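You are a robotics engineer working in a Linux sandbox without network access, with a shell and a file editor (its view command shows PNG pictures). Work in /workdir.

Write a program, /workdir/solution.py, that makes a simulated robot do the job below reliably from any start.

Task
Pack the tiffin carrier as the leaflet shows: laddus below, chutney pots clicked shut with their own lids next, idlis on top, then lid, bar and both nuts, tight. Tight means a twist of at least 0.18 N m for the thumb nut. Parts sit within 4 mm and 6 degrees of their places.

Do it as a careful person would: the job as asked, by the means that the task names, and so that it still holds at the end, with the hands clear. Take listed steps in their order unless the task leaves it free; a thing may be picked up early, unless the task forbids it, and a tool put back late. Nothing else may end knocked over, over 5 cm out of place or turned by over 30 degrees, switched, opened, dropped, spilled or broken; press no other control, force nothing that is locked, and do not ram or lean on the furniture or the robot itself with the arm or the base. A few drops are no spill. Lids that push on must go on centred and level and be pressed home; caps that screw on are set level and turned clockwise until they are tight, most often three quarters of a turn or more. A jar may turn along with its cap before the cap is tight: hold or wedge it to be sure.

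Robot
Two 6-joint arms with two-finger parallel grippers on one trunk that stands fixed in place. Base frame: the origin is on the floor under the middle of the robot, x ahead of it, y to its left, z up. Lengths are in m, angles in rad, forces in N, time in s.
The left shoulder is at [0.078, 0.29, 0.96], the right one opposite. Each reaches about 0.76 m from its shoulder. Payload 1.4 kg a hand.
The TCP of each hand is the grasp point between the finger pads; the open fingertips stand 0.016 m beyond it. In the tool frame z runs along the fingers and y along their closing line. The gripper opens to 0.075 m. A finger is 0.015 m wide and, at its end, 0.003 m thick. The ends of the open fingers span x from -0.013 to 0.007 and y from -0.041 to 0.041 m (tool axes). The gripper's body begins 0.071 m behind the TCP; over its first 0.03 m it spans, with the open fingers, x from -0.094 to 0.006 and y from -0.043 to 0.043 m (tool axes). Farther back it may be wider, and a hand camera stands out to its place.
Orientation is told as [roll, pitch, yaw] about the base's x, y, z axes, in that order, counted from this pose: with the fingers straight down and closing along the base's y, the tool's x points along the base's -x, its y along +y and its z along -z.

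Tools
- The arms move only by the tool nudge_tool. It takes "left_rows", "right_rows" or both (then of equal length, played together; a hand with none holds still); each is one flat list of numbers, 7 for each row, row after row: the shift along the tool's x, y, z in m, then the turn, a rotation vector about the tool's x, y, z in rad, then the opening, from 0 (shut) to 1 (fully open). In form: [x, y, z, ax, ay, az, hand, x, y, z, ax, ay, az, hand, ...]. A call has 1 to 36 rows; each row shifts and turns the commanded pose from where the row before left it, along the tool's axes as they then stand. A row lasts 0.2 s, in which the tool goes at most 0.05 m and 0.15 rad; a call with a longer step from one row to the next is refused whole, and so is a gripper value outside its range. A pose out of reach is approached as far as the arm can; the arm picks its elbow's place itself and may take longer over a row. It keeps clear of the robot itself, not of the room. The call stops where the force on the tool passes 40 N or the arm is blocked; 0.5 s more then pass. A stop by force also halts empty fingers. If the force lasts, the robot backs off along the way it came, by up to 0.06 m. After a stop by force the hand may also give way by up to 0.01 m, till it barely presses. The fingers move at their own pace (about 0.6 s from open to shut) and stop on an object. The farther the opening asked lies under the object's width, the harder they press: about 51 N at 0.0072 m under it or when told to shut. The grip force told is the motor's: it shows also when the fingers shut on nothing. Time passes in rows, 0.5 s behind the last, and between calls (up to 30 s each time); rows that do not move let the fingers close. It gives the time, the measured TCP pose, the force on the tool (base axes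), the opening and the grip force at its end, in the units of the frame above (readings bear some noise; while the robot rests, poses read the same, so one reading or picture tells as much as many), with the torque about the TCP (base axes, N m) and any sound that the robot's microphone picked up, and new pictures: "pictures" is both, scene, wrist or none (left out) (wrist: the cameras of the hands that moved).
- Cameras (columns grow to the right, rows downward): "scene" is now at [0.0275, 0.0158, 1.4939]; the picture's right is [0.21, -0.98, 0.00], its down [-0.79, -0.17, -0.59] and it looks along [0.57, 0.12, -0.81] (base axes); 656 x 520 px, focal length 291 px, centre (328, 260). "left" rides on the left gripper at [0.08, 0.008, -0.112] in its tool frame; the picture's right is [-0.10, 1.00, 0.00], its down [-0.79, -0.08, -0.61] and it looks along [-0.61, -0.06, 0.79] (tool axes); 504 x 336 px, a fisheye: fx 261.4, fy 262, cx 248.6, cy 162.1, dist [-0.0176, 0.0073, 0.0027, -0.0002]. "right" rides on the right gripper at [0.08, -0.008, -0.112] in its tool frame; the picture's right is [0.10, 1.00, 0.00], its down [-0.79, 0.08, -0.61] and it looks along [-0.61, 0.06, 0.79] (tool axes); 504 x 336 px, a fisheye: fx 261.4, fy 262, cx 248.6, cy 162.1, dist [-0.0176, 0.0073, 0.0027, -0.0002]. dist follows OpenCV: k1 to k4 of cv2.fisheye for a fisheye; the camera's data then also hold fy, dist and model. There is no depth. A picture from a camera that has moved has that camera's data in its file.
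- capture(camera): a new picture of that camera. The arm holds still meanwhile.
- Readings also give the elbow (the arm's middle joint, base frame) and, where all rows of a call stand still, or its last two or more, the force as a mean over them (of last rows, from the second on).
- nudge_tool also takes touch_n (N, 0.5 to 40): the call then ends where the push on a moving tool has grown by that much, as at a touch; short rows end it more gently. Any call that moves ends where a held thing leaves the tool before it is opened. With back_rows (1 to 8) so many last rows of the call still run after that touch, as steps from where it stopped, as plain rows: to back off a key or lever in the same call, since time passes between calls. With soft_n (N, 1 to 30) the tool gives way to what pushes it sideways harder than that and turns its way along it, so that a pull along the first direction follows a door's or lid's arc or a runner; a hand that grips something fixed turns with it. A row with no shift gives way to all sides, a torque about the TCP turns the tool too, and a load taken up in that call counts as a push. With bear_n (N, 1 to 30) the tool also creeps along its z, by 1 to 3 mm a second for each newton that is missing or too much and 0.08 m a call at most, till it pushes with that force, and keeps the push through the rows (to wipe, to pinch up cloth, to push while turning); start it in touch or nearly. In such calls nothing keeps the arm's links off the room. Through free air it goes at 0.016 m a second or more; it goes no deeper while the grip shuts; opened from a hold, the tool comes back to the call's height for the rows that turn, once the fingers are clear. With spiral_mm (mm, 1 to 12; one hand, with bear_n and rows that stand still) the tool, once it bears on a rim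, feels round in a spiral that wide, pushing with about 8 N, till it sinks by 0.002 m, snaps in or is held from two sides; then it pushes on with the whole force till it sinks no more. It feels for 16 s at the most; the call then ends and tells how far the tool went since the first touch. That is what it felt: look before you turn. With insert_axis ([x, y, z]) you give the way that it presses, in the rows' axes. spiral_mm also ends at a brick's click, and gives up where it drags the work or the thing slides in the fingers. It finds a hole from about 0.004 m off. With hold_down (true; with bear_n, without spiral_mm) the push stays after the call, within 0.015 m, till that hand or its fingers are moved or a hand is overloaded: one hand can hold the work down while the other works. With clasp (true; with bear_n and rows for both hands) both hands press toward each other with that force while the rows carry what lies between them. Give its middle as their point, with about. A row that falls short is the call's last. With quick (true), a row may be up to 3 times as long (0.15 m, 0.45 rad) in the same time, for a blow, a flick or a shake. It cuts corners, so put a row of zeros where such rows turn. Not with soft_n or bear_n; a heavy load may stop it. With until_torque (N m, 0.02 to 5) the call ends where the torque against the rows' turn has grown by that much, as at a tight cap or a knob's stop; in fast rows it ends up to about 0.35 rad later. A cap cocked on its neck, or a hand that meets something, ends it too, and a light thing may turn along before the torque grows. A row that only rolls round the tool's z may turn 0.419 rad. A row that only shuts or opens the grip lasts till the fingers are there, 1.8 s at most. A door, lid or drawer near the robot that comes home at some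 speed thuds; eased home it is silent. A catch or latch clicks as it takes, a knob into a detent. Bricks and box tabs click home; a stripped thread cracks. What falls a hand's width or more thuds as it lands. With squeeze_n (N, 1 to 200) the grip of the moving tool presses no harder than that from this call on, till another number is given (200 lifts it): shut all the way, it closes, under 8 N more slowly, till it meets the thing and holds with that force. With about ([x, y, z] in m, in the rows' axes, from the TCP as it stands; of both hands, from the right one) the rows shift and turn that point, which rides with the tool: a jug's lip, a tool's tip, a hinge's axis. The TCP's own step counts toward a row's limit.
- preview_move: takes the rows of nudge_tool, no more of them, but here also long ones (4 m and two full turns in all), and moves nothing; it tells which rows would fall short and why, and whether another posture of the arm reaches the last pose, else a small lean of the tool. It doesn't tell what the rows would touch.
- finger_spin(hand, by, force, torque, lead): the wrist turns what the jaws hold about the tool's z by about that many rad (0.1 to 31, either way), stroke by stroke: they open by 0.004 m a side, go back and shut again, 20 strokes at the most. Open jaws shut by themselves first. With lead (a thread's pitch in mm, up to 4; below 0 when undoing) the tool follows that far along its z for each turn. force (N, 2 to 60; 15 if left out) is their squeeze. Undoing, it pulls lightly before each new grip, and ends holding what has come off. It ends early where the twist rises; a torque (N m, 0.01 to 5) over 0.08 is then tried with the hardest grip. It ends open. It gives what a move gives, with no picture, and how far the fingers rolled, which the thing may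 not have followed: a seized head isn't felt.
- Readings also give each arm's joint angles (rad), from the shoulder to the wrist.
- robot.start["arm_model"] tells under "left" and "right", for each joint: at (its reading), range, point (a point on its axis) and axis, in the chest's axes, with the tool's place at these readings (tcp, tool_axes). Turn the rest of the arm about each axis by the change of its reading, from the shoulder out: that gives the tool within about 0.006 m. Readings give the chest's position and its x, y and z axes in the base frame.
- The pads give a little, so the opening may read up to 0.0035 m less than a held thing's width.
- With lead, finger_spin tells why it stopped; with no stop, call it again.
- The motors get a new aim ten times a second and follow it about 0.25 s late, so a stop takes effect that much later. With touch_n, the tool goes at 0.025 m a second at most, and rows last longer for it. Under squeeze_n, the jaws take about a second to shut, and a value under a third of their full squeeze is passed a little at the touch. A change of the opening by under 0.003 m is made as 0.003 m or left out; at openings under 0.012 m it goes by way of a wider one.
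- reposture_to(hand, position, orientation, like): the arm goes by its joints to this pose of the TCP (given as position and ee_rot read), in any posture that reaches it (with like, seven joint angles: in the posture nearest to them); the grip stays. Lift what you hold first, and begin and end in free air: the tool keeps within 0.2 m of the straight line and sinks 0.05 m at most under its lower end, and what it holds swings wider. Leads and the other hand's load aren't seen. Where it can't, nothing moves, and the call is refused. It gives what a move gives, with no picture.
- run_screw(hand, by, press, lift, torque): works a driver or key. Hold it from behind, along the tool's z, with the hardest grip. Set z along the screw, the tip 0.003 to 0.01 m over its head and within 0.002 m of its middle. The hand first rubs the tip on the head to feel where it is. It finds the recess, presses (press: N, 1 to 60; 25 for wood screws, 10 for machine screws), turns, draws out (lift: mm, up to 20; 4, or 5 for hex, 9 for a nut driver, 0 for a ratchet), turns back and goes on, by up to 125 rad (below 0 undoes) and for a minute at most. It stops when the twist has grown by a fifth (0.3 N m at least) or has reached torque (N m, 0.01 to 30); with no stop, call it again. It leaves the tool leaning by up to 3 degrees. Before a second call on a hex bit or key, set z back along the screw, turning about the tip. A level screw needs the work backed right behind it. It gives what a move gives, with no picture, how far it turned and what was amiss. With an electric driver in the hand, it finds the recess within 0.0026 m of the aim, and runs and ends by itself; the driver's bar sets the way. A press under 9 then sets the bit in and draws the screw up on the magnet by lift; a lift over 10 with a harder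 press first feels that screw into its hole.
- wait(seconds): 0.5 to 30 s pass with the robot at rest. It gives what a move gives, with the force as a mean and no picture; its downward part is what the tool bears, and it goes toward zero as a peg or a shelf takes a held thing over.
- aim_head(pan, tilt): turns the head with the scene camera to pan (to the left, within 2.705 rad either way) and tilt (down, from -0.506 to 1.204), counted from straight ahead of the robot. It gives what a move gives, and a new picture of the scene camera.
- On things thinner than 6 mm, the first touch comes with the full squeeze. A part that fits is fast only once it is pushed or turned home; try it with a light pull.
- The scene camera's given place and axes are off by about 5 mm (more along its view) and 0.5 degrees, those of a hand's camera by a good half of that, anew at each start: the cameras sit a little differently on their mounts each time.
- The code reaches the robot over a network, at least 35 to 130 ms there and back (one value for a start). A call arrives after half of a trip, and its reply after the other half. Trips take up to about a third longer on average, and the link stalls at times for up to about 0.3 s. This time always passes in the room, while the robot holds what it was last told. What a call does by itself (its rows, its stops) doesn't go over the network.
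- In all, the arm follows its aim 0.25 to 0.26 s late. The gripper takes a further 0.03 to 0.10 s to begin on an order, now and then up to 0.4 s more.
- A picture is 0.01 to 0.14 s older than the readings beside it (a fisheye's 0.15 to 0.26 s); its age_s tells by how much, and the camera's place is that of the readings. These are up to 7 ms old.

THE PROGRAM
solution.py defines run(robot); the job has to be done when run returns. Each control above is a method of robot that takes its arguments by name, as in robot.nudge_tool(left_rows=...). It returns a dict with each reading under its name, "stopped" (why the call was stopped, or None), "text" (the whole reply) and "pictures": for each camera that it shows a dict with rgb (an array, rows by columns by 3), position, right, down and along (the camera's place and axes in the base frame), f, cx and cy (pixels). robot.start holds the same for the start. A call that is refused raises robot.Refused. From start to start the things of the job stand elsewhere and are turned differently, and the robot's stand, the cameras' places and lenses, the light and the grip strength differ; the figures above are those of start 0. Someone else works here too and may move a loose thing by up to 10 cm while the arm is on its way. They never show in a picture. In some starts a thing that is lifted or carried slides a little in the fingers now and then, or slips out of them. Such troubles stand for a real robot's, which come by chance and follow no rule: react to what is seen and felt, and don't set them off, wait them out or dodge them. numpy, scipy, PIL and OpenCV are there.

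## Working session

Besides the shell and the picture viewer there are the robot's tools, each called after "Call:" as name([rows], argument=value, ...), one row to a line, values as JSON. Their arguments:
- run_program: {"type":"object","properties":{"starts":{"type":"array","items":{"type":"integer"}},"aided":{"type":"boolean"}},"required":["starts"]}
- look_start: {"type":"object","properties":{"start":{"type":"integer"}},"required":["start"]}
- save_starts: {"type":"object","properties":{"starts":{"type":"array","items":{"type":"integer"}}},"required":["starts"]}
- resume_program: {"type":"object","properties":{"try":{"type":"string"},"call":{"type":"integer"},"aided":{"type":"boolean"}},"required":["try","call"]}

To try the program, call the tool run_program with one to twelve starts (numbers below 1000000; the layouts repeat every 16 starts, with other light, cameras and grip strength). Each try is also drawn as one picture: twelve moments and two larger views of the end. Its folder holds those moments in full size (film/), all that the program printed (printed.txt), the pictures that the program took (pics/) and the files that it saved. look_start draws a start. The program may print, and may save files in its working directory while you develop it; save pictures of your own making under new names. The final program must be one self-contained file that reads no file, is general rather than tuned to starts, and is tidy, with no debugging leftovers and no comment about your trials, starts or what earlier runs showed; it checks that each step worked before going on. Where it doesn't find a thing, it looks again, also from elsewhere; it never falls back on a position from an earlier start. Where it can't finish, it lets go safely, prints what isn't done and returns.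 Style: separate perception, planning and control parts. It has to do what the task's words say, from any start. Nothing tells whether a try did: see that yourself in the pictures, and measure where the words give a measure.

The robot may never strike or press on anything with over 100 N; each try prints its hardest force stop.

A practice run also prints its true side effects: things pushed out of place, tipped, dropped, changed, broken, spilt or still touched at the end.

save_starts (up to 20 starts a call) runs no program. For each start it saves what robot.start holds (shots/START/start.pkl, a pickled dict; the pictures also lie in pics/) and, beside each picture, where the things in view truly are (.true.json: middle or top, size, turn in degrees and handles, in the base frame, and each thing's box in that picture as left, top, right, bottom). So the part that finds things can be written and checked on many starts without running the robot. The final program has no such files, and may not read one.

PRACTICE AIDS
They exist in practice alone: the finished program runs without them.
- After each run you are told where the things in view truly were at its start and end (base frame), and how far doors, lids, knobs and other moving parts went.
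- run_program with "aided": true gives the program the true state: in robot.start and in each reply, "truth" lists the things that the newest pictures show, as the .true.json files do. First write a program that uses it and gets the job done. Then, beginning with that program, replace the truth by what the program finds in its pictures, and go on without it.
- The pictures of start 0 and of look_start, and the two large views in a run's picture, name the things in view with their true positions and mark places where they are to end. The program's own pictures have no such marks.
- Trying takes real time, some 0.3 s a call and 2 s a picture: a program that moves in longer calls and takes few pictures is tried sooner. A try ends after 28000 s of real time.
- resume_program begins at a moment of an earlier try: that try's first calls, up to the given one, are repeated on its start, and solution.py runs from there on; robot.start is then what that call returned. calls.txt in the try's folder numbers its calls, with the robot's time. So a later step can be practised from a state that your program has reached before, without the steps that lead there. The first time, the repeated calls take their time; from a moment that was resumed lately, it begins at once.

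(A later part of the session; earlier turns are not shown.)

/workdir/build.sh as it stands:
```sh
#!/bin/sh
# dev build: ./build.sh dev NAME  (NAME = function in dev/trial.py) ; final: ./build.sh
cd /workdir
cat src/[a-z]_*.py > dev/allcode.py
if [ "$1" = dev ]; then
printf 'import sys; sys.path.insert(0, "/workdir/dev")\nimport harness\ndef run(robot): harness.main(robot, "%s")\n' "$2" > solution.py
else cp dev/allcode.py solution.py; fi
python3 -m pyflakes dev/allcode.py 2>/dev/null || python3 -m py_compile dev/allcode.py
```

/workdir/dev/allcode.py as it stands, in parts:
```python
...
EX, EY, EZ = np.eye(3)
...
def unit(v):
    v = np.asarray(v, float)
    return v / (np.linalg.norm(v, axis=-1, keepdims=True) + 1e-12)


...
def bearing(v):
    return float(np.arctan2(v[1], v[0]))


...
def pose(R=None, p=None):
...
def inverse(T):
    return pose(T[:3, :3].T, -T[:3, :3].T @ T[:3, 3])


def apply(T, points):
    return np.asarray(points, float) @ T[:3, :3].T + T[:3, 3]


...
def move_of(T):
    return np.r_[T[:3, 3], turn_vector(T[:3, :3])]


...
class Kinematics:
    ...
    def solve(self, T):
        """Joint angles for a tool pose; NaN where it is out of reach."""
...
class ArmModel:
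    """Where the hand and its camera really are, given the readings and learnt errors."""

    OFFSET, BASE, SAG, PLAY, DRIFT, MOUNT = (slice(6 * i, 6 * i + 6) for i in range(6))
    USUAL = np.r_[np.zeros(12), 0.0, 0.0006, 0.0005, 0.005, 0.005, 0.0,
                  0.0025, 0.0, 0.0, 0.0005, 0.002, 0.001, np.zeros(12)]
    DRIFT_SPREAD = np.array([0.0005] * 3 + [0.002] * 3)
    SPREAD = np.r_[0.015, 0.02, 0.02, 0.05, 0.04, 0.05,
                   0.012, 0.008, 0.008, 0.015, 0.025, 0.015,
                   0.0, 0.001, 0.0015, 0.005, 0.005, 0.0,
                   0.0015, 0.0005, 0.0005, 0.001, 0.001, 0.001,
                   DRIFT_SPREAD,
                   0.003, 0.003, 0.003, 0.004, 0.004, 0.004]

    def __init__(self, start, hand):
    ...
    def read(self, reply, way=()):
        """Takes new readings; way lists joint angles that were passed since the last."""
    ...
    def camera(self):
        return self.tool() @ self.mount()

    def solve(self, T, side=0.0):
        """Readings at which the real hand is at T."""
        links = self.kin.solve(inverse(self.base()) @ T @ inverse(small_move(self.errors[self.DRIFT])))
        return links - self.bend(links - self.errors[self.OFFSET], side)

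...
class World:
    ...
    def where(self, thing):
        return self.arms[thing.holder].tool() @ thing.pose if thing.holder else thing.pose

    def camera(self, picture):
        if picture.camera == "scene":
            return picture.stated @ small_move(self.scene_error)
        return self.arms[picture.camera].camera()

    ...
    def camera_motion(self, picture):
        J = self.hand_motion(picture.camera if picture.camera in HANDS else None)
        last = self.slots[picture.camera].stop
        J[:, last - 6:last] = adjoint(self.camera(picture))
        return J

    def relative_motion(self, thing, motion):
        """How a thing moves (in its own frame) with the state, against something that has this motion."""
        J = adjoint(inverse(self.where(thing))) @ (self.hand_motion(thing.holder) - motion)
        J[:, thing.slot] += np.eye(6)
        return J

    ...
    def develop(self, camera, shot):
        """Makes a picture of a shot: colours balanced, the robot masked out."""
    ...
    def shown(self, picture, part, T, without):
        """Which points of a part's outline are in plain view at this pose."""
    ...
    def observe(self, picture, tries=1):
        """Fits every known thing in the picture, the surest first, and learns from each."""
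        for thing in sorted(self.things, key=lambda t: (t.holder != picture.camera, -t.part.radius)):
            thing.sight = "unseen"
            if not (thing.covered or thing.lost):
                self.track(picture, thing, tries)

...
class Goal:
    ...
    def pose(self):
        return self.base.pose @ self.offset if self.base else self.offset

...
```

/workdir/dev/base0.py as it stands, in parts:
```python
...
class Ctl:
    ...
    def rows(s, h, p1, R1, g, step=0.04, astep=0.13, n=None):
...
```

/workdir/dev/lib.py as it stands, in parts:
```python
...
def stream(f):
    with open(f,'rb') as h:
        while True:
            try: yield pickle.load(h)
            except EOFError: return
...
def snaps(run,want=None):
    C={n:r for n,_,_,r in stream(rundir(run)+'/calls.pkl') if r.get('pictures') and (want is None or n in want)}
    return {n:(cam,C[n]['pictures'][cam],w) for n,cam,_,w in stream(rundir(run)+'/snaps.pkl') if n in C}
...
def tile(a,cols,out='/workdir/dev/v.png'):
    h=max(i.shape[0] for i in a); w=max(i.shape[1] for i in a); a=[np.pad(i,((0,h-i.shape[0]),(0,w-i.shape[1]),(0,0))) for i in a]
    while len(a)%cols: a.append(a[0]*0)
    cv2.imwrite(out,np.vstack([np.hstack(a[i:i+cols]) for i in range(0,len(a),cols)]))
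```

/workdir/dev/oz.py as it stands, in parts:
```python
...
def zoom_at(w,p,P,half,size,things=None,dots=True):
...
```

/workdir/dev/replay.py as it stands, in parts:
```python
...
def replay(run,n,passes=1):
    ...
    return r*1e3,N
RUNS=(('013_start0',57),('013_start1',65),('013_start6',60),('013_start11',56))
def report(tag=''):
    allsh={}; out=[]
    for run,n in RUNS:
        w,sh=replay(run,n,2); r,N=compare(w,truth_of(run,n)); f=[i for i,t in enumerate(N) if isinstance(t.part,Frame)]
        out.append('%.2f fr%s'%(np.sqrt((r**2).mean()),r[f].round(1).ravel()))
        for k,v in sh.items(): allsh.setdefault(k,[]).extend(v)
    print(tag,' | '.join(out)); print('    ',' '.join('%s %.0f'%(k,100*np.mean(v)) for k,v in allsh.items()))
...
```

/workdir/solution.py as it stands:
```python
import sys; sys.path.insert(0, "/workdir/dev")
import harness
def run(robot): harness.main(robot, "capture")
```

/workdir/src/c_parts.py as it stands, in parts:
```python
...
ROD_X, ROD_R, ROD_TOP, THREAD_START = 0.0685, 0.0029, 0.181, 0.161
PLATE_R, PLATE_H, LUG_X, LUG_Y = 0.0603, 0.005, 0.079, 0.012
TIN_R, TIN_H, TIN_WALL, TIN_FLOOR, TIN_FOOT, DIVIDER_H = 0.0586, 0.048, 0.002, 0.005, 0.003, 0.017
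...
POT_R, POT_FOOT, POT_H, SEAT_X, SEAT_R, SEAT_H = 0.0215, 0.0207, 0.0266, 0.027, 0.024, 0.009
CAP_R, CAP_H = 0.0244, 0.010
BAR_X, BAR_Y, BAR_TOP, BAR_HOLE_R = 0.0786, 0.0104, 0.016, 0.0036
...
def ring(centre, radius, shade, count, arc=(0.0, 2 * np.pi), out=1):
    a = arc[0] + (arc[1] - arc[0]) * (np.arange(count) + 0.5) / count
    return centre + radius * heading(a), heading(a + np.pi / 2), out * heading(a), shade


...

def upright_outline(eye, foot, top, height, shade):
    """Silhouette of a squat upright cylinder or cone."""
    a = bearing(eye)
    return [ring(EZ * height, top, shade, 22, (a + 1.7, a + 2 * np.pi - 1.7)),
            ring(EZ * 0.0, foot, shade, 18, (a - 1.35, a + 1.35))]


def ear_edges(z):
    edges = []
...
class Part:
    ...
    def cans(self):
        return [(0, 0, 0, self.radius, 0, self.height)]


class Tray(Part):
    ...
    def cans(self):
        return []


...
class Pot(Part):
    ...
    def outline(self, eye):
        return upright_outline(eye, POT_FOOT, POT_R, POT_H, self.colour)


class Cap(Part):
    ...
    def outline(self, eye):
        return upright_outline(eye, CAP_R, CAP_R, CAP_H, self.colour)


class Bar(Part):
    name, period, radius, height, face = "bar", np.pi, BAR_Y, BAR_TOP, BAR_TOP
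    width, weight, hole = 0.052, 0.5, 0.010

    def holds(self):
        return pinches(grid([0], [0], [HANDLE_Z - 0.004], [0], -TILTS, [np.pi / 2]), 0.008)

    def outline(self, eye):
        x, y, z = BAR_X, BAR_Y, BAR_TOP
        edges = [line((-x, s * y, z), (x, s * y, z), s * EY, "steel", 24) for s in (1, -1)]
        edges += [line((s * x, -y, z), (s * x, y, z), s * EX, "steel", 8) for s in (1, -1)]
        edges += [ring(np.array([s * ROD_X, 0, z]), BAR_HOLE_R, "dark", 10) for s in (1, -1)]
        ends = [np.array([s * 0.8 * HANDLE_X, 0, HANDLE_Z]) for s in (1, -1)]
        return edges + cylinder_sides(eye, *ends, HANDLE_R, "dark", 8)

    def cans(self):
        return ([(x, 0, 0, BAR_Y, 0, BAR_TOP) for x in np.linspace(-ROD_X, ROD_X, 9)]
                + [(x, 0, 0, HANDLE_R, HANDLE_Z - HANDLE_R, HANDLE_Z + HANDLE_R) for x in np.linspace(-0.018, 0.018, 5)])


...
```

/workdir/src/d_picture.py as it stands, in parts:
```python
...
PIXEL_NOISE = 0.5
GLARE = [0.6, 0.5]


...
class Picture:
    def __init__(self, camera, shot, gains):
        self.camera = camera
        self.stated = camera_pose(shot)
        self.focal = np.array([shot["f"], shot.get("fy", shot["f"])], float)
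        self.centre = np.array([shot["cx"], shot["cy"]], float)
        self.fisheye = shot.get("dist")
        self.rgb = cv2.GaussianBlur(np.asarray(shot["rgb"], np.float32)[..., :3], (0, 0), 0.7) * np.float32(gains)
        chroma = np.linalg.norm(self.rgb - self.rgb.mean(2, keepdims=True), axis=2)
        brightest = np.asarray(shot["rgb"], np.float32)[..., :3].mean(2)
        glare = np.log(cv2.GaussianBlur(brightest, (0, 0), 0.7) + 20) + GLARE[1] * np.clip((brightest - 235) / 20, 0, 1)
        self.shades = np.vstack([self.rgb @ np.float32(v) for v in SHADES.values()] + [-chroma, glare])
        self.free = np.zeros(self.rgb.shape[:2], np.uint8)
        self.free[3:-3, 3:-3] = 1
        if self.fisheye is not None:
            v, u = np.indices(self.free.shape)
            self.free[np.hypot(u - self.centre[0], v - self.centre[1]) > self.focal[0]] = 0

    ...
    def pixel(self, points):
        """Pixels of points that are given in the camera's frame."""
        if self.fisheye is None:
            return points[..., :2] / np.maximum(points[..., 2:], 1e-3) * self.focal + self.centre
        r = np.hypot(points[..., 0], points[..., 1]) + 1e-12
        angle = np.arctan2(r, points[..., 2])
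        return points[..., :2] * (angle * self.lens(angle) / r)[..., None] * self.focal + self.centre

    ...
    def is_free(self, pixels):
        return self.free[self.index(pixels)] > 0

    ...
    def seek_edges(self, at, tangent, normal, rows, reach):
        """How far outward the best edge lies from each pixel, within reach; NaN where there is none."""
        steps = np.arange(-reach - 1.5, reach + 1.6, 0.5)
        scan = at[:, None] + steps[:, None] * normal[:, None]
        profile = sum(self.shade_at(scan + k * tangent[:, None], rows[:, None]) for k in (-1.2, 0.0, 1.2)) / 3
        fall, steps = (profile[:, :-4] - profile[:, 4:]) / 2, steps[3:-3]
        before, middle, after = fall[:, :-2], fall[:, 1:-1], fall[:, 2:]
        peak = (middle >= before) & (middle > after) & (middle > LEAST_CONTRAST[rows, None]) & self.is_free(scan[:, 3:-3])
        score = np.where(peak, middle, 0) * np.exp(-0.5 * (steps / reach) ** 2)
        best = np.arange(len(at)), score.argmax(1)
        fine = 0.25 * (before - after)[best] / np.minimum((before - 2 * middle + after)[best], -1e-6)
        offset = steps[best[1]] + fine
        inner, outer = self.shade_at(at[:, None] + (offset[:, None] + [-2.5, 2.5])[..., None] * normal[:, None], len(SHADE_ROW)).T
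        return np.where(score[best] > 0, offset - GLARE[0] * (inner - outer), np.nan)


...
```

```bash
cd /workdir && cat > dev/t2.py <<'EOF'
__name__='x'
exec(open('/workdir/dev/oz.py').read())
ims=[]
for kind,cnt in ((Cap,2),(Pot,1),(Nut,1),(Bar,1)):
  for run in ('013_start0','013_start6','013_start11'):
    best=[]
    for n,(cam,shot,w) in snaps(run).items():
        if cam!='right' or n<16 or n>56: continue
        p=w.develop(cam,shot)
        for f in w.all(kind):
            s=apply(inverse(w.camera(p)),f.pose[:3,3]); el=unit(w.camera(p)[:3,3]-f.pose[:3,3])[2]
            if s[2]/np.linalg.norm(s)>.8 and w.shown(p,f.part,f.pose,[f]).mean()>.8 and p.is_free(p.pixel(s)): best.append((np.linalg.norm(s)+.15*el,n,p,w,f))
    for d,n,p,w,f in sorted(best,key=lambda b:b[0])[:cnt]:
        w.observe(p,2); im=zoom_at(w,p,f.pose[:3,3]+.01*EZ,max(.036,1.0*np.abs(np.array(f.part.cans())[:,0]).max()*1.3),295,[f]); cv2.putText(im,'%s %d'%(run[9:],n),(5,18),0,.55,(0,255,255),2); ims.append(im)
tile(ims,5)
EOF
python3 dev/t2.py
```

```text
(no output)
```

View /workdir/dev/v.png

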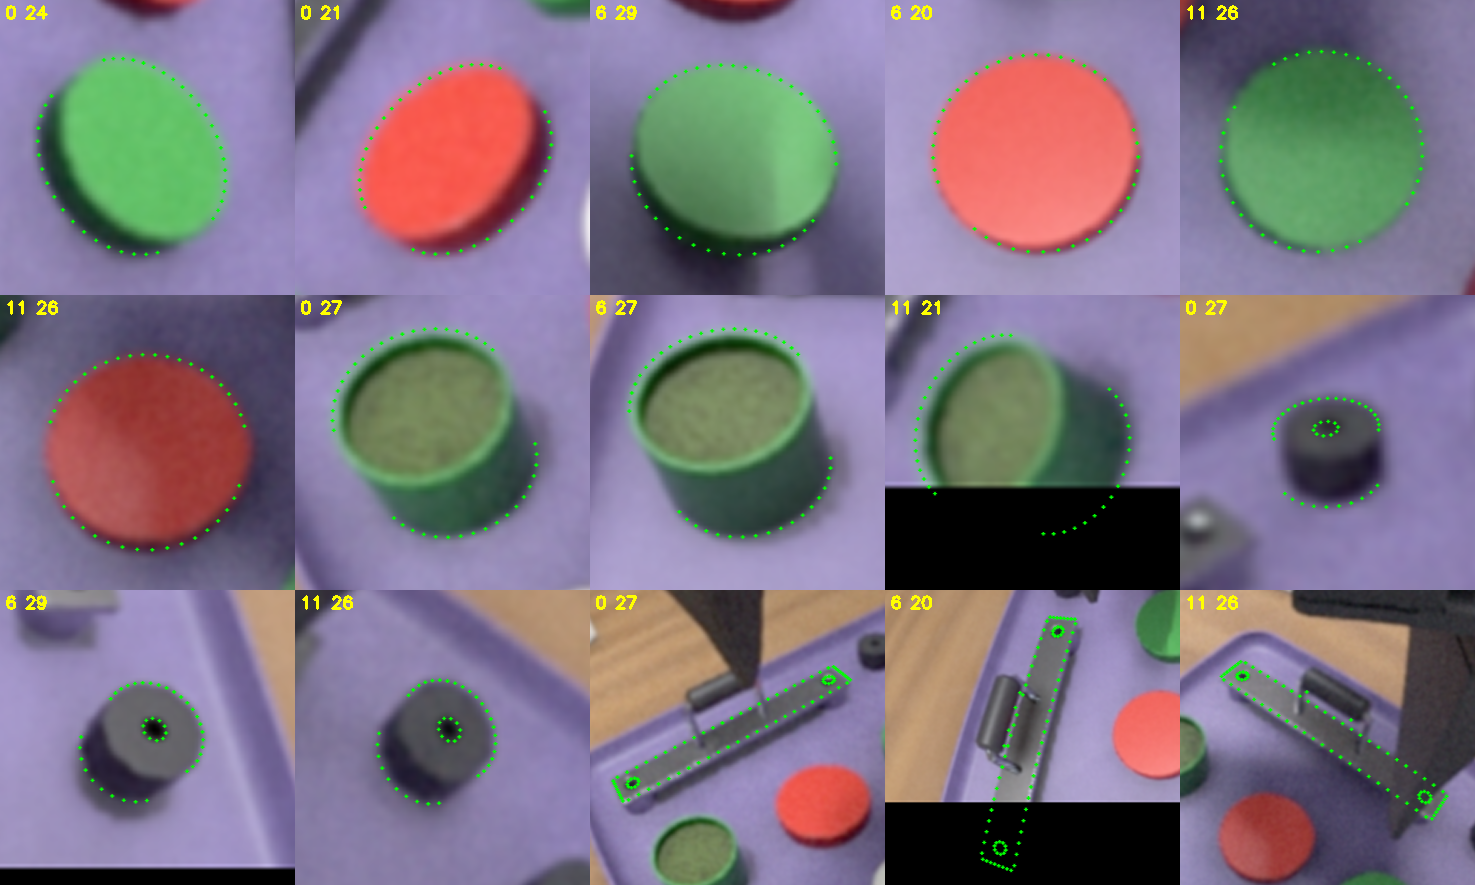

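```bash
cd /workdir && python3 - <<'EOF'
s=open('src/d_picture.py').read()
s=s.replace("""        brightest = np.asarray(shot["rgb"], np.float32)[..., :3].mean(2)
        glare = np.log(cv2.GaussianBlur(brightest, (0, 0), 0.7) + 20) + GLARE[1] * np.clip((brightest - 235) / 20, 0, 1)
""","""        level = (self.rgb / np.float32(gains)).mean(2)
        glare = 0.45 * np.log(level + 20) + 0.4 * np.clip((level - 230) / 20, 0, 1)     # px by which bright things swell
""").replace("offset - GLARE[0] * (inner - outer)","offset - (inner - outer)").replace("GLARE = [0.6, 0.5]\n","")
open('src/d_picture.py','w').write(s)
s=open('src/c_parts.py').read()
s=s.replace("        return upright_outline(eye, CAP_R, CAP_R, CAP_H, self.colour)","        return [ring(EZ * CAP_H, CAP_R, self.colour, 40)]")
s=s.replace("width, weight, hole = 0.052, 0.5, 0.010","width, weight, hole = 0.052, 0.5, 0.0")
s=s.replace('''def upright_outline(eye, foot, top, height, shade):
    """Silhouette of a squat upright cylinder or cone."""
    a = bearing(eye)
    return [ring(EZ * height, top, shade, 22, (a + 1.7, a + 2 * np.pi - 1.7)),
            ring(EZ * 0.0, foot, shade, 18, (a - 1.35, a + 1.35))]


''','')
s=s.replace("        return upright_outline(eye, POT_FOOT, POT_R, POT_H, self.colour)","""        a = bearing(eye)
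        return [ring(EZ * POT_H, POT_R, self.colour, 22, (a + 1.7, a + 2 * np.pi - 1.7)),
                ring(EZ * 0.0, POT_FOOT, self.colour, 18, (a - 1.35, a + 1.35))]""")
open('src/c_parts.py','w').write(s)
EOF
./build.sh dev capture; cat > dev/t3.py <<'EOF'
__name__='x'
exec(open('/workdir/dev/replay.py').read())
fuse=World.fuse; L=[]
def fuse2(self,picture,thing,s):
    miss=move_of(inverse(self.where(thing))@self.camera(picture)@s.pose); H=s.rows@self.relative_motion(thing,self.camera_motion(picture)); m=s.rows@miss+s.rest; S=H@self.doubt@H.T+np.eye(len(H))
    c=m@np.linalg.solve(S,m); L.append((type(thing.part).__name__[-3:],9*np.log(1+c/12)*2+np.linalg.slogdet(S)[1],c))
    fuse(self,picture,thing,s)
World.fuse=fuse2
for e in sys.argv[1:]:
    exec(e); ArmModel.SPREAD[ArmModel.DRIFT]=ArmModel.DRIFT_SPREAD; L.clear(); report(e); K=np.array([l[0] for l in L]); A=np.array([l[1:] for l in L])
    print('     n',len(L),'nll %.3f'%A[:,0].mean(),' '.join('%s %.1f'%(k,np.median(A[K==k,1])) for k in np.unique(K)))
EOF
export OMP_NUM_THREADS=1 OPENBLAS_NUM_THREADS=1; (python3 dev/t3.py "pass" "ArmModel.DRIFT_SPREAD[:]=[.001]*3+[.002]*3" "ArmModel.DRIFT_SPREAD[:]=[.001]*3+[.004]*3" "ArmModel.DRIFT_SPREAD[:]=[.0003]*3+[.001]*3" > /tmp/a.txt &  python3 dev/t3.py "allcode.PLATE_H=.006" "allcode.PLATE_H=.004" "allcode.PLATE_H=.005;allcode.CAP_H=.009" "allcode.CAP_H=.010;allcode.CAP_R=.024" > /tmp/b.txt; wait); cat /tmp/a.txt /tmp/b.txt
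```

```text
pass 0.63 fr[ 1.4 -1.5] | 0.79 fr[ 1. -3.] | 0.85 fr[3.  0.1] | 0.55 fr[0.1 0.7]
     ray 97 ame 87 Cap 94 Pot 97 dli 96 ddu 96 Nut 87 Bar 87 Tin 81 Lid 82
     n 1558 nll 10.280 Bar 12.8 Cap 2.0 Lid 5.6 Nut 4.3 Pot 3.3 Tin 4.9 ame 9.2 ddu 1.6 dli 1.8 ray 1.8
ArmModel.DRIFT_SPREAD[:]=[.001]*3+[.002]*3 0.63 fr[ 1.3 -1.6] | 0.82 fr[ 1.2 -3.2] | 0.88 fr[3.  0.2] | 0.55 fr[0.1 0.7]
     ray 98 ame 88 Cap 95 Pot 97 dli 97 ddu 96 Nut 87 Bar 87 Tin 81 Lid 82
     n 1557 nll 10.435 Bar 13.0 Cap 2.0 Lid 5.6 Nut 4.3 Pot 3.3 Tin 5.0 ame 9.5 ddu 1.6 dli 1.8 ray 1.3
ArmModel.DRIFT_SPREAD[:]=[.001]*3+[.004]*3 0.58 fr[ 1.3 -1.5] | 0.87 fr[ 1.2 -3.2] | 0.86 fr[1.5 0.4] | 0.56 fr[0.1 0.6]
     ray 97 ame 88 Cap 95 Pot 97 dli 96 ddu 96 Nut 87 Bar 86 Tin 81 Lid 82
     n 1554 nll 10.657 Bar 11.7 Cap 1.9 Lid 5.8 Nut 3.9 Pot 3.3 Tin 5.4 ame 8.3 ddu 1.7 dli 1.8 ray 1.0
ArmModel.DRIFT_SPREAD[:]=[.0003]*3+[.001]*3 0.49 fr[ 0.3 -0.7] | 0.78 fr[ 1. -3.] | 0.84 fr[3.1 0.2] | 0.55 fr[0.5 0. ]
     ray 97 ame 87 Cap 94 Pot 97 dli 97 ddu 96 Nut 88 Bar 87 Tin 81 Lid 82
     n 1558 nll 10.277 Bar 13.1 Cap 2.1 Lid 5.5 Nut 4.8 Pot 3.3 Tin 5.2 ame 10.1 ddu 1.6 dli 1.8 ray 2.5
allcode.PLATE_H=.006 0.52 fr[ 0.8 -1.2] | 0.67 fr[ 0.7 -2.1] | 0.72 fr[ 1.4 -1.3] | 0.44 fr[-0.1  0.5]
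     ray 98 ame 88 Cap 94 Pot 97 dli 96 ddu 96 Nut 88 Bar 88 Tin 82 Lid 82
     n 1558 nll 9.910 Bar 11.6 Cap 2.0 Lid 6.4 Nut 4.2 Pot 3.2 Tin 4.5 ame 7.0 ddu 1.6 dli 1.6 ray 1.7
allcode.PLATE_H=.004 0.74 fr[ 2.  -1.7] | 0.87 fr[ 1.3 -3.5] | 0.89 fr[3.6 0.4] | 0.58 fr[0.8 0. ]
     ray 97 ame 86 Cap 95 Pot 97 dli 95 ddu 96 Nut 87 Bar 87 Tin 81 Lid 82
     n 1559 nll 10.690 Bar 12.9 Cap 2.1 Lid 5.6 Nut 5.0 Pot 3.4 Tin 5.0 ame 12.7 ddu 1.6 dli 1.9 ray 1.6
allcode.PLATE_H=.005;allcode.CAP_H=.009 0.67 fr[ 1.4 -1.3] | 0.81 fr[ 1.1 -3. ] | 0.79 fr[2.9 0.2] | 0.57 fr[0.2 0.7]
     ray 98 ame 87 Cap 94 Pot 97 dli 97 ddu 96 Nut 88 Bar 87 Tin 82 Lid 82
     n 1558 nll 10.168 Bar 15.5 Cap 1.9 Lid 5.5 Nut 2.8 Pot 2.3 Tin 4.9 ame 8.8 ddu 1.6 dli 1.7 ray 1.9
allcode.CAP_H=.010;allcode.CAP_R=.024 0.63 fr[ 1.4 -1.5] | 0.81 fr[ 1.1 -3.1] | 0.86 fr[ 3. -0.] | 0.55 fr[0.1 0.6]
     ray 97 ame 87 Cap 87 Pot 97 dli 96 ddu 96 Nut 88 Bar 87 Tin 81 Lid 82
     n 1552 nll 10.424 Bar 13.3 Cap 3.2 Lid 5.5 Nut 4.1 Pot 3.3 Tin 5.0 ame 8.9 ddu 1.6 dli 1.7 ray 1.8
```

```bash
cd /workdir && sed -i 's/PLATE_R, PLATE_H, LUG_X, LUG_Y = 0.0603, 0.005/PLATE_R, PLATE_H, LUG_X, LUG_Y = 0.0603, 0.006/; s/CAP_R, CAP_H = 0.0244, 0.010/CAP_R, CAP_H = 0.0244, 0.0092/' src/c_parts.py && sed -i 's/DRIFT_SPREAD = np.array(\[0.0005\] \* 3 + \[0.002\] \* 3)/DRIFT_SPREAD = np.array([0.0005] * 3 + [0.0016] * 3)/' src/b_arm.py && ./build.sh dev capture && mkdir -p /tmp/fit && cp dev/allcode.py /tmp/fit/ && cat > dev/t4.py <<'EOF'
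import sys; sys.path.insert(0,'/tmp/fit'); import allcode
__name__='x'
exec(open('/workdir/dev/replay.py').read())
fuse=World.fuse; L=[]
def fuse2(self,picture,thing,s):
    miss=move_of(inverse(self.where(thing))@self.camera(picture)@s.pose); H=s.rows@self.relative_motion(thing,self.camera_motion(picture)); m=s.rows@miss+s.rest; S=H@self.doubt@H.T+np.eye(len(H))
    c=m@np.linalg.solve(S,m); L.append((type(thing.part).__name__[-3:],18*np.log(1+c/12),s.share))
    fuse(self,picture,thing,s)
World.fuse=fuse2
def ev(kind):
    L.clear()
    for run,n in RUNS: replay(run,n,1)
    K=np.array([l[0] for l in L]); A=np.array([l[1:] for l in L]); return '%.3f/%.2f/%.0f'%(A[:,0].mean(),A[K==kind,0].mean(),100*A[K==kind,1].mean())
for name,kind,ds in eval(sys.argv[1]):
    v=getattr(allcode,name); out=[]
    for d in ds:
        setattr(allcode,name,v+d/1e3); out.append('%.1f: %s'%(v*1e3+d,ev(kind)))
    setattr(allcode,name,v); print(name,' | '.join(out),flush=True)
EOF
export OMP_NUM_THREADS=1 OPENBLAS_NUM_THREADS=1
nohup python3 dev/t4.py "[('PLATE_H','ame',(0,1,2)),('PLATE_R','ame',(-.5,0,.5)),('LUG_X','ame',(-.6,.6)),('BAR_TOP','Bar',(-1.5,0,1.5)),('BAR_X','Bar',(-.6,.6)),('HANDLE_Z','Bar',(-1,1)),('CAP_H','Cap',(-.8,0,.8)),('CAP_R','Cap',(-.3,.3))]" > /tmp/a.txt 2>&1 &
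nohup python3 dev/t4.py "[('TIN_H','Tin',(-.8,0,.8)),('TIN_R','Tin',(-.3,.3)),('TIN_EAR_Z','Tin',(-1,1)),('LID_EDGE','Lid',(-1,0,1)),('LID_R','Lid',(-.4,.4)),('LID_EAR_Z','Lid',(-1,1)),('NUT_H','Nut',(-1,0,1)),('NUT_R','Nut',(-.4,.4)),('POT_H','Pot',(-.6,0,.6))]" > /tmp/b.txt 2>&1 &
sed -n 1,200p runs/013_start0/log.txt | sed -n '/CHECKPOINT surveyed/,$p' | grep -v pulse | cut -c1-200 | head -50
```

```text
[57] CHECKPOINT surveyed
[58] look s cam 3.3mm 0.19deg tra:100 tra:100 fra:93 lad:97 lad:84 idl:100 idl:100 idl:100 redC:68 greC:70 red:100 gre:92 bar:87 nut:88 nut:86 lad:100 lad:97 idl:100 div:79 pot:73 div:80 lid:80
[59]   move l 25 [541. 238. 924.] err [ 0.7  0.1 -0.2] 0.4deg dq [ -3.   9. -16.  10.  -6.   1.] bend 0.56 F [-5.1, 0.4, -2.8] w 30.1
[60] look l cam 0.3mm 0.10deg tra:97 fra:83 lad:84 lad:88 idl:100 idl:100 redC:71 gre:100 div:91
[61]   move l 7 [541. 236. 890.] err [ 0.5 -1.5 -0.8] 0.3deg dq [ 4. -2.  6. -9.  2.  1.] bend 0.74 F [-1.8, 0.5, -1.5] w 30.1
[63] look l cam 1.3mm 0.24deg tra:100 fra:92 lad:96 lad:97 idl:100 idl:100 redC:77 gre:100 lad:100 div:94
[65]   move l 6 [537. 241. 898.] err [ -4.5   2.1 -11.5] 2.1deg dq [-1. 19.  9.  6.  8.  1.] bend 0.66 F [-1.4, -0.9, -5.8] w 5.6
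[66] look l cam 0.6mm 0.18deg tra:97 fra:90(7.1,2.2) lad:93 lad:88 idl:100 idl:100 redC:70 gre:86 bar:69 lad:96 div:96
[67]   move l 24 [352. 147. 896.] err [-5.9  2.8 -8.9] 2.4deg dq [ 1. 22.  7. 13. -1. -3.] bend 1.67 F [1.3, 0.1, -6.9] w 5.6
[68] look l cam 1.2mm 0.20deg tra:100 tra:100 fra:75(4.1,4.2) lad:100 lad:100 idl:97 idl:97 idl:97 redC:78 greC:82 gre:90 bar:92 lad:100 idl:97 div:77 div:56
[69]   move l 7 [351. 151. 894.] err [-10.2   6.7   7.1] 3.0deg dq [ -3.  -9. -23.  84.   4.   7.] bend 1.68 F [-0.2, 0.8, 4.4] w 5.6
[71]   move l 9 [370. 140. 951.] err [ 3.2 -1.4  4.4] 1.1deg dq [ 1. -5. -9. -4.  3.  2.] bend 1.52 F [-1.1, 1.4, -2.2] w 17.5
[72] look l cam 0.6mm 0.17deg tra:100 tra:100 fra:90(5.0,3.2) lad:91 lad:88 idl:97 idl:97 idl:97 redC:65 greC:65 gre:100 bar:94 lad:100 lad:72 idl:97 div:81 div:62
[72] frame [403.2 110.2 740. ] 142.15112870177728
[73]   move l 15 [376. 112. 954.] err [0.6 0.3 0.9] 0.3deg dq [-1. -1. -2.  0.  3.  4.] bend 1.36 F [-0.2, 0.3, -1.3] w 17.5
[74] look l cam 0.4mm 0.05deg tra:98 fra:66(0.8,0.6) lad:88 lad:88 idl:100 idl:100 redC:54 gre:100 bar:83 lad:88 lad:59 idl:100 div:71
[75]   move l 24 [375. 181. 963.] err [ 3.3 -1.4  4.8] 1.0deg dq [  1.  -3. -10.  -5.  -2.   1.] bend 1.82 F [2.5, -0.1, 1.3] w 17.5
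[76] look l cam 1.2mm 0.16deg tra:100 fra:59(0.9,0.2) lad:88 lad:91 idl:93 idl:100 redC:77 gre:100 bar:100 lad:81
[78]   move l 34 [431. 115. 913.] err [-0.6  0.2  0.9] 0.2deg dq [ 0.  1. -5.  7.  1.  1.] bend 0.72 F [4.3, -0.9, 0.4] w 17.5
[79] look l cam 1.1mm 0.11deg tra:99 tra:100 fra:53 lad:100 lad:100 idl:100 idl:100 idl:97 redC:60 greC:72 red:90 gre:100 bar:93 nut:71 nut:74 lad:100 lad:81 idl:100 div:82 pot:89 div:80
[80]   move l 23 [139. 479. 989.] err [-1.  -1.3 -1.2] 0.3deg dq [ -1. -10.  13.  -6.  -1.  -4.] bend 1.63 F [-0.1, -3.1, -3.7] w 17.5
[81]   move r 21 [364.  84. 944.] err [ 0.5  0.8 -2.6] 0.2deg dq [-1.  5.  2. -6. -3. -1.] bend 0.97 F [1.5, 1.7, 0.8] w 74.9
[82] look r cam 0.5mm 0.18deg tra:100 fra!31 div:62
[83]   move r 22 [371.  61. 927.] err [-1.  -2.5 -1.9] 0.6deg dq [-1. -1.  6.  4.  3.  3.] bend 1.47 F [0.8, -0.4, -1.2] w 74.9
[84] look r cam 0.2mm 0.19deg tra:100 fra:64(2.5,0.2) div:100 div:65
[86]   move r 44 [383.  70. 927.] err [-1.7 -0.8 -3.7] 0.6deg dq [ 1.  4.  4.  2. -1.  2.] bend 1.44 F [0.2, 0.4, -0.9] w 74.9
[87] look r cam 1.1mm 0.25deg tra:100 fra:84(1.7,0.0) lad:74 lad:92 idl:97 red!0 gre:100 bar:76 lad:100 lad:81 idl!0 div:79
[88]   move r 21 [ 210. -302. 1003.] err [ 0.5 -1.4  2.5] 0.4deg dq [ -6.  -2. -10.   6.   1.  -9.] bend 1.70 F [1.1, 0.3, -0.5] w 74.9
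[88] CHECKPOINT frame
[89]   move l 27 [420. 386. 822.] err [-0.6 -0.9 -0.6] 0.2deg dq [ 2. -1.  4. -3.  1.  6.] bend 1.47 F [-1.0, -1.1, -1.2] w 17.5
[90] look l cam 0.7mm 0.19deg fra:61(1.1,0.1) div:82 div:75 lid:97
[91]   move l 7 [423. 387. 791.] err [2.3 0.1 1.8] 0.6deg dq [ 0. -4. -2. -3. -1. -2.] bend 1.51 F [1.6, 0.8, -0.6] w 17.5
[95] look l cam 0.6mm 0.09deg fra:50 div:64 div:66 lid:100
[97]   move l 6 [418. 386. 810.] err [-2.1 -1.5  1.8] 0.4deg dq [ 3. -6.  2. 10.  0.  0.] bend 1.49 F [-0.5, 0.4, -1.7] w 3.8
[98] look l cam 1.0mm 0.15deg fra:63 div:76 div:79(1.9,2.5) lid:97
[99]   move l 24 [360.  71. 935.] err [ 0.9 -1.9 -0.3] 0.4deg dq [  1.  11. -16.   7.  -4.   5.] bend 1.10 F [1.5, -1.2, -1.1] w 3.8
[100] look l cam 0.2mm 0.18deg tra:97 lad:71 lad:81 lad:56 div:69(0.2,0.1)
[100] [ -2.8   1.2 146.    6.3  -1.4   3.8]
[100] CHECKPOINT hover
[117] look l cam 0.4mm 0.12deg tra:85 lad:81 lad:62 div:67(0.1,0.0)
[117] [  1.2   0.7 136.9   4.2 -24.6  -0.5]
[119] look l cam 0.1mm 0.04deg tra:88 lad:59 lad:53 lad:69 div:70(0.1,0.0)
[119] [  0.9   0.  138.    2.8 -22.6  -3.2]
[120] look l cam 0.1mm 0.01deg tra:88 lad:59 lad:59 lad:69 div:66(0.0,0.0)
[120] [  0.9   0.1 138.    2.7 -22.6  -3.2]
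[120] CHECKPOINT aligned
```

```bash
cd /workdir && cat /tmp/a.txt /tmp/b.txt; python3 - <<'EOF'
exec(open('/workdir/dev/lib.py').read())
for n,name,kw,r in stream('/workdir/runs/013_start0/calls.pkl'):
    if n==96: print(name,{k:v for k,v in kw.items() if 'rows' not in k},[k for k in r]); print(r['text'][:1200]); print(r['truth'] if 'truth' in r else None)
EOF
```

```text
PLATE_H 6.0: 5.252/10.02/89 | 7.0: 4.942/7.96/89 | 8.0: 4.767/6.98/88
TIN_H 47.2: 5.148/7.08/80 | 48.0: 5.252/6.81/82 | 48.8: 5.913/8.86/82
nudge_tool {} ['stopped', 'text', 'clock', 'left_position', 'left_ee_rot', 'left_ft_force', 'left_mean force', 'left_torque', 'left_grip_width', 'left_grasp_force', 'left_joint angles', 'left_elbow', 'right_position', 'right_ee_rot', 'right_ft_force', 'right_mean force', 'right_torque', 'right_grip_width', 'right_grasp_force', 'right_joint angles', 'right_elbow', "left joints allow a turn about the tool's z of", 'chest position', 'chest axes', 'head pan, tilt', 'truth', 'pictures']
clock: 270.2
left_position: [0.4264, 0.3884, 0.7876]
left_ee_rot: [-0.031, -0.115, -1.035]
left_ft_force: [1.2, 0.1, 0.0]
left_mean force: [0.53, 0.14, 0.1]
left_torque: [0.03, 0.07, -0.03]
left_grip_width: 0.0038
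left_grasp_force: 51.2
left_joint angles: [-0.18, 0.646, 0.0, 1.751, 0.737, 1.452, -1.216]
left_elbow: [0.2359, 0.3321, 1.1709]
right_position: [0.2093, -0.2965, 1.0052]
right_ee_rot: [-0.016, 0.08, -0.016]
right_ft_force: [0.6, -0.1, -0.7]
right_mean force: [0.89, 0.17, -0.32]
right_torque: [0.0, 0.0, 0.01]
right_grip_width: 0.0749
right_grasp_force: 0.1
right_joint angles: [0.024, -0.223, 0.0, 1.941, 1.506, 1.583, 0.038]
right_elbow: [0.0209, -0.3011, 1.2168]
left joints allow a turn about the tool's z of: [0.698, -3.491]
chest position: [0.0001, 0.0, 0.9599]
chest axes: [[1.0, 0.0, 0.0], [0.0, 1.0, 0.0], [0.0, 0.0, 1.0]]
head pan, tilt: [0.101, 0.977]
[{'name': 'tiffin frame', 'centre': [0.403, 0.112, 0.831], 'size': [0.158, 0.12, 0.181], 'yaw': -38.0, 'tilt': 0, 'foot_top_z': [0.74, 0.921]}, {'name': 'divided tin', 'centre': [0.476, 0.413, 0.769], 'size': [0.155, 0.117, 0.048], 'yaw': -51.0, 'tilt': 1, 'foot_top_z': [0.744, 0.794]}, {'name': 'pot tin', 'centre': [0.625, 0.561, 0.768], 'size': [0.155, 0.117, 0.048], 'yaw': -39.0, 'tilt': 0, 'foot_top_z': [0.744, 0.792]}, {'name': 'divided tin', 'centre': [0.627, 0.417, 0.768], 'size': [0.155, 0.117, 0.048], 'yaw': -47.0, 'tilt': 0, 'foot_top_z': [0.744, 0.792]}, {'name': 'tiffin lid', 'centre': [0.473, 0.559, 0.753], 'size': [0.155, 0.116, 0.019], 'yaw': -41.0, 'tilt': 0, 'foot_top_z': [0.744, 0.763]}, {'name': 'laddu', 'centre': [0.437, -0.033, 0.763], 'size': [0.035, 0.035, 0.035], 'yaw': -95.0, 'tilt': 0, 'foot_top_z': [0.746, 0.781]}, {'name': 'idli', 'centre': [0.51, -0.04, 0.755], 'size': [0.038, 0.038, 0.023], 'yaw': -95.0, 'tilt': 0, 'foot_top_z': [0.744, 0.767]}, {'name': 'laddu', 'centre': [0.431, -0.105, 0.763], 'size': [0.035, 0.035, 0.035], 'yaw': -95.0, 'tilt': 0, 'foot_top_z': [0.746, 0.781]}, {'name':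 'idli', 'centre': [0.503, -0.111, 0.755], 'size': [0.038, 0.038, 0.023], 'yaw': -95.0, 'tilt': 0, 'foot_top_z': [0.744, 0.767]}, {'name': 'laddu', 'centre': [0.424, -0.176, 0.763], 'size': [0.035, 0.035, 0.035], 'yaw': -95.0, 'tilt': 0, 'foot_top_z': [0.746, 0.781]}, {'name': 'idli', 'centre': [0.497, -0.183, 0.755], 'size': [0.038, 0.038, 0.023], 'yaw': -95.0, 'tilt': 0, 'foot_top_z': [0.744, 0.767]}, {'name': 'laddu', 'centre': [0.418, -0.248, 0.763], 'size': [0.035, 0.035, 0.035], 'yaw': -95.0, 'tilt': 0, 'foot_top_z': [0.746, 0.781]}, {'name': 'idli', 'centre': [0.49, -0.255, 0.755], 'size': [0.038, 0.038, 0.023], 'yaw': -95.0, 'tilt': 0, 'foot_top_z': [0.744, 0.767]}, {'name': 'chutney pot', 'centre': [0.583, -0.046, 0.757], 'size': [0.043, 0.043, 0.027], 'yaw': -95.0, 'tilt': 0, 'foot_top_z': [0.744, 0.771]}, {'name': 'chutney pot', 'centre': [0.563, -0.261, 0.757], 'size': [0.043, 0.043, 0.027], 'yaw': -95.0, 'tilt': 0, 'foot_top_z': [0.744, 0.771]}, {'name': 'carrying bar', 'centre': [0.65, -0.11, 0.772], 'size': [0.159, 0.022, 0.055], 'yaw': -95.0, 'tilt': 0, 'foot_top_z': [0.744, 0.799]}]
```

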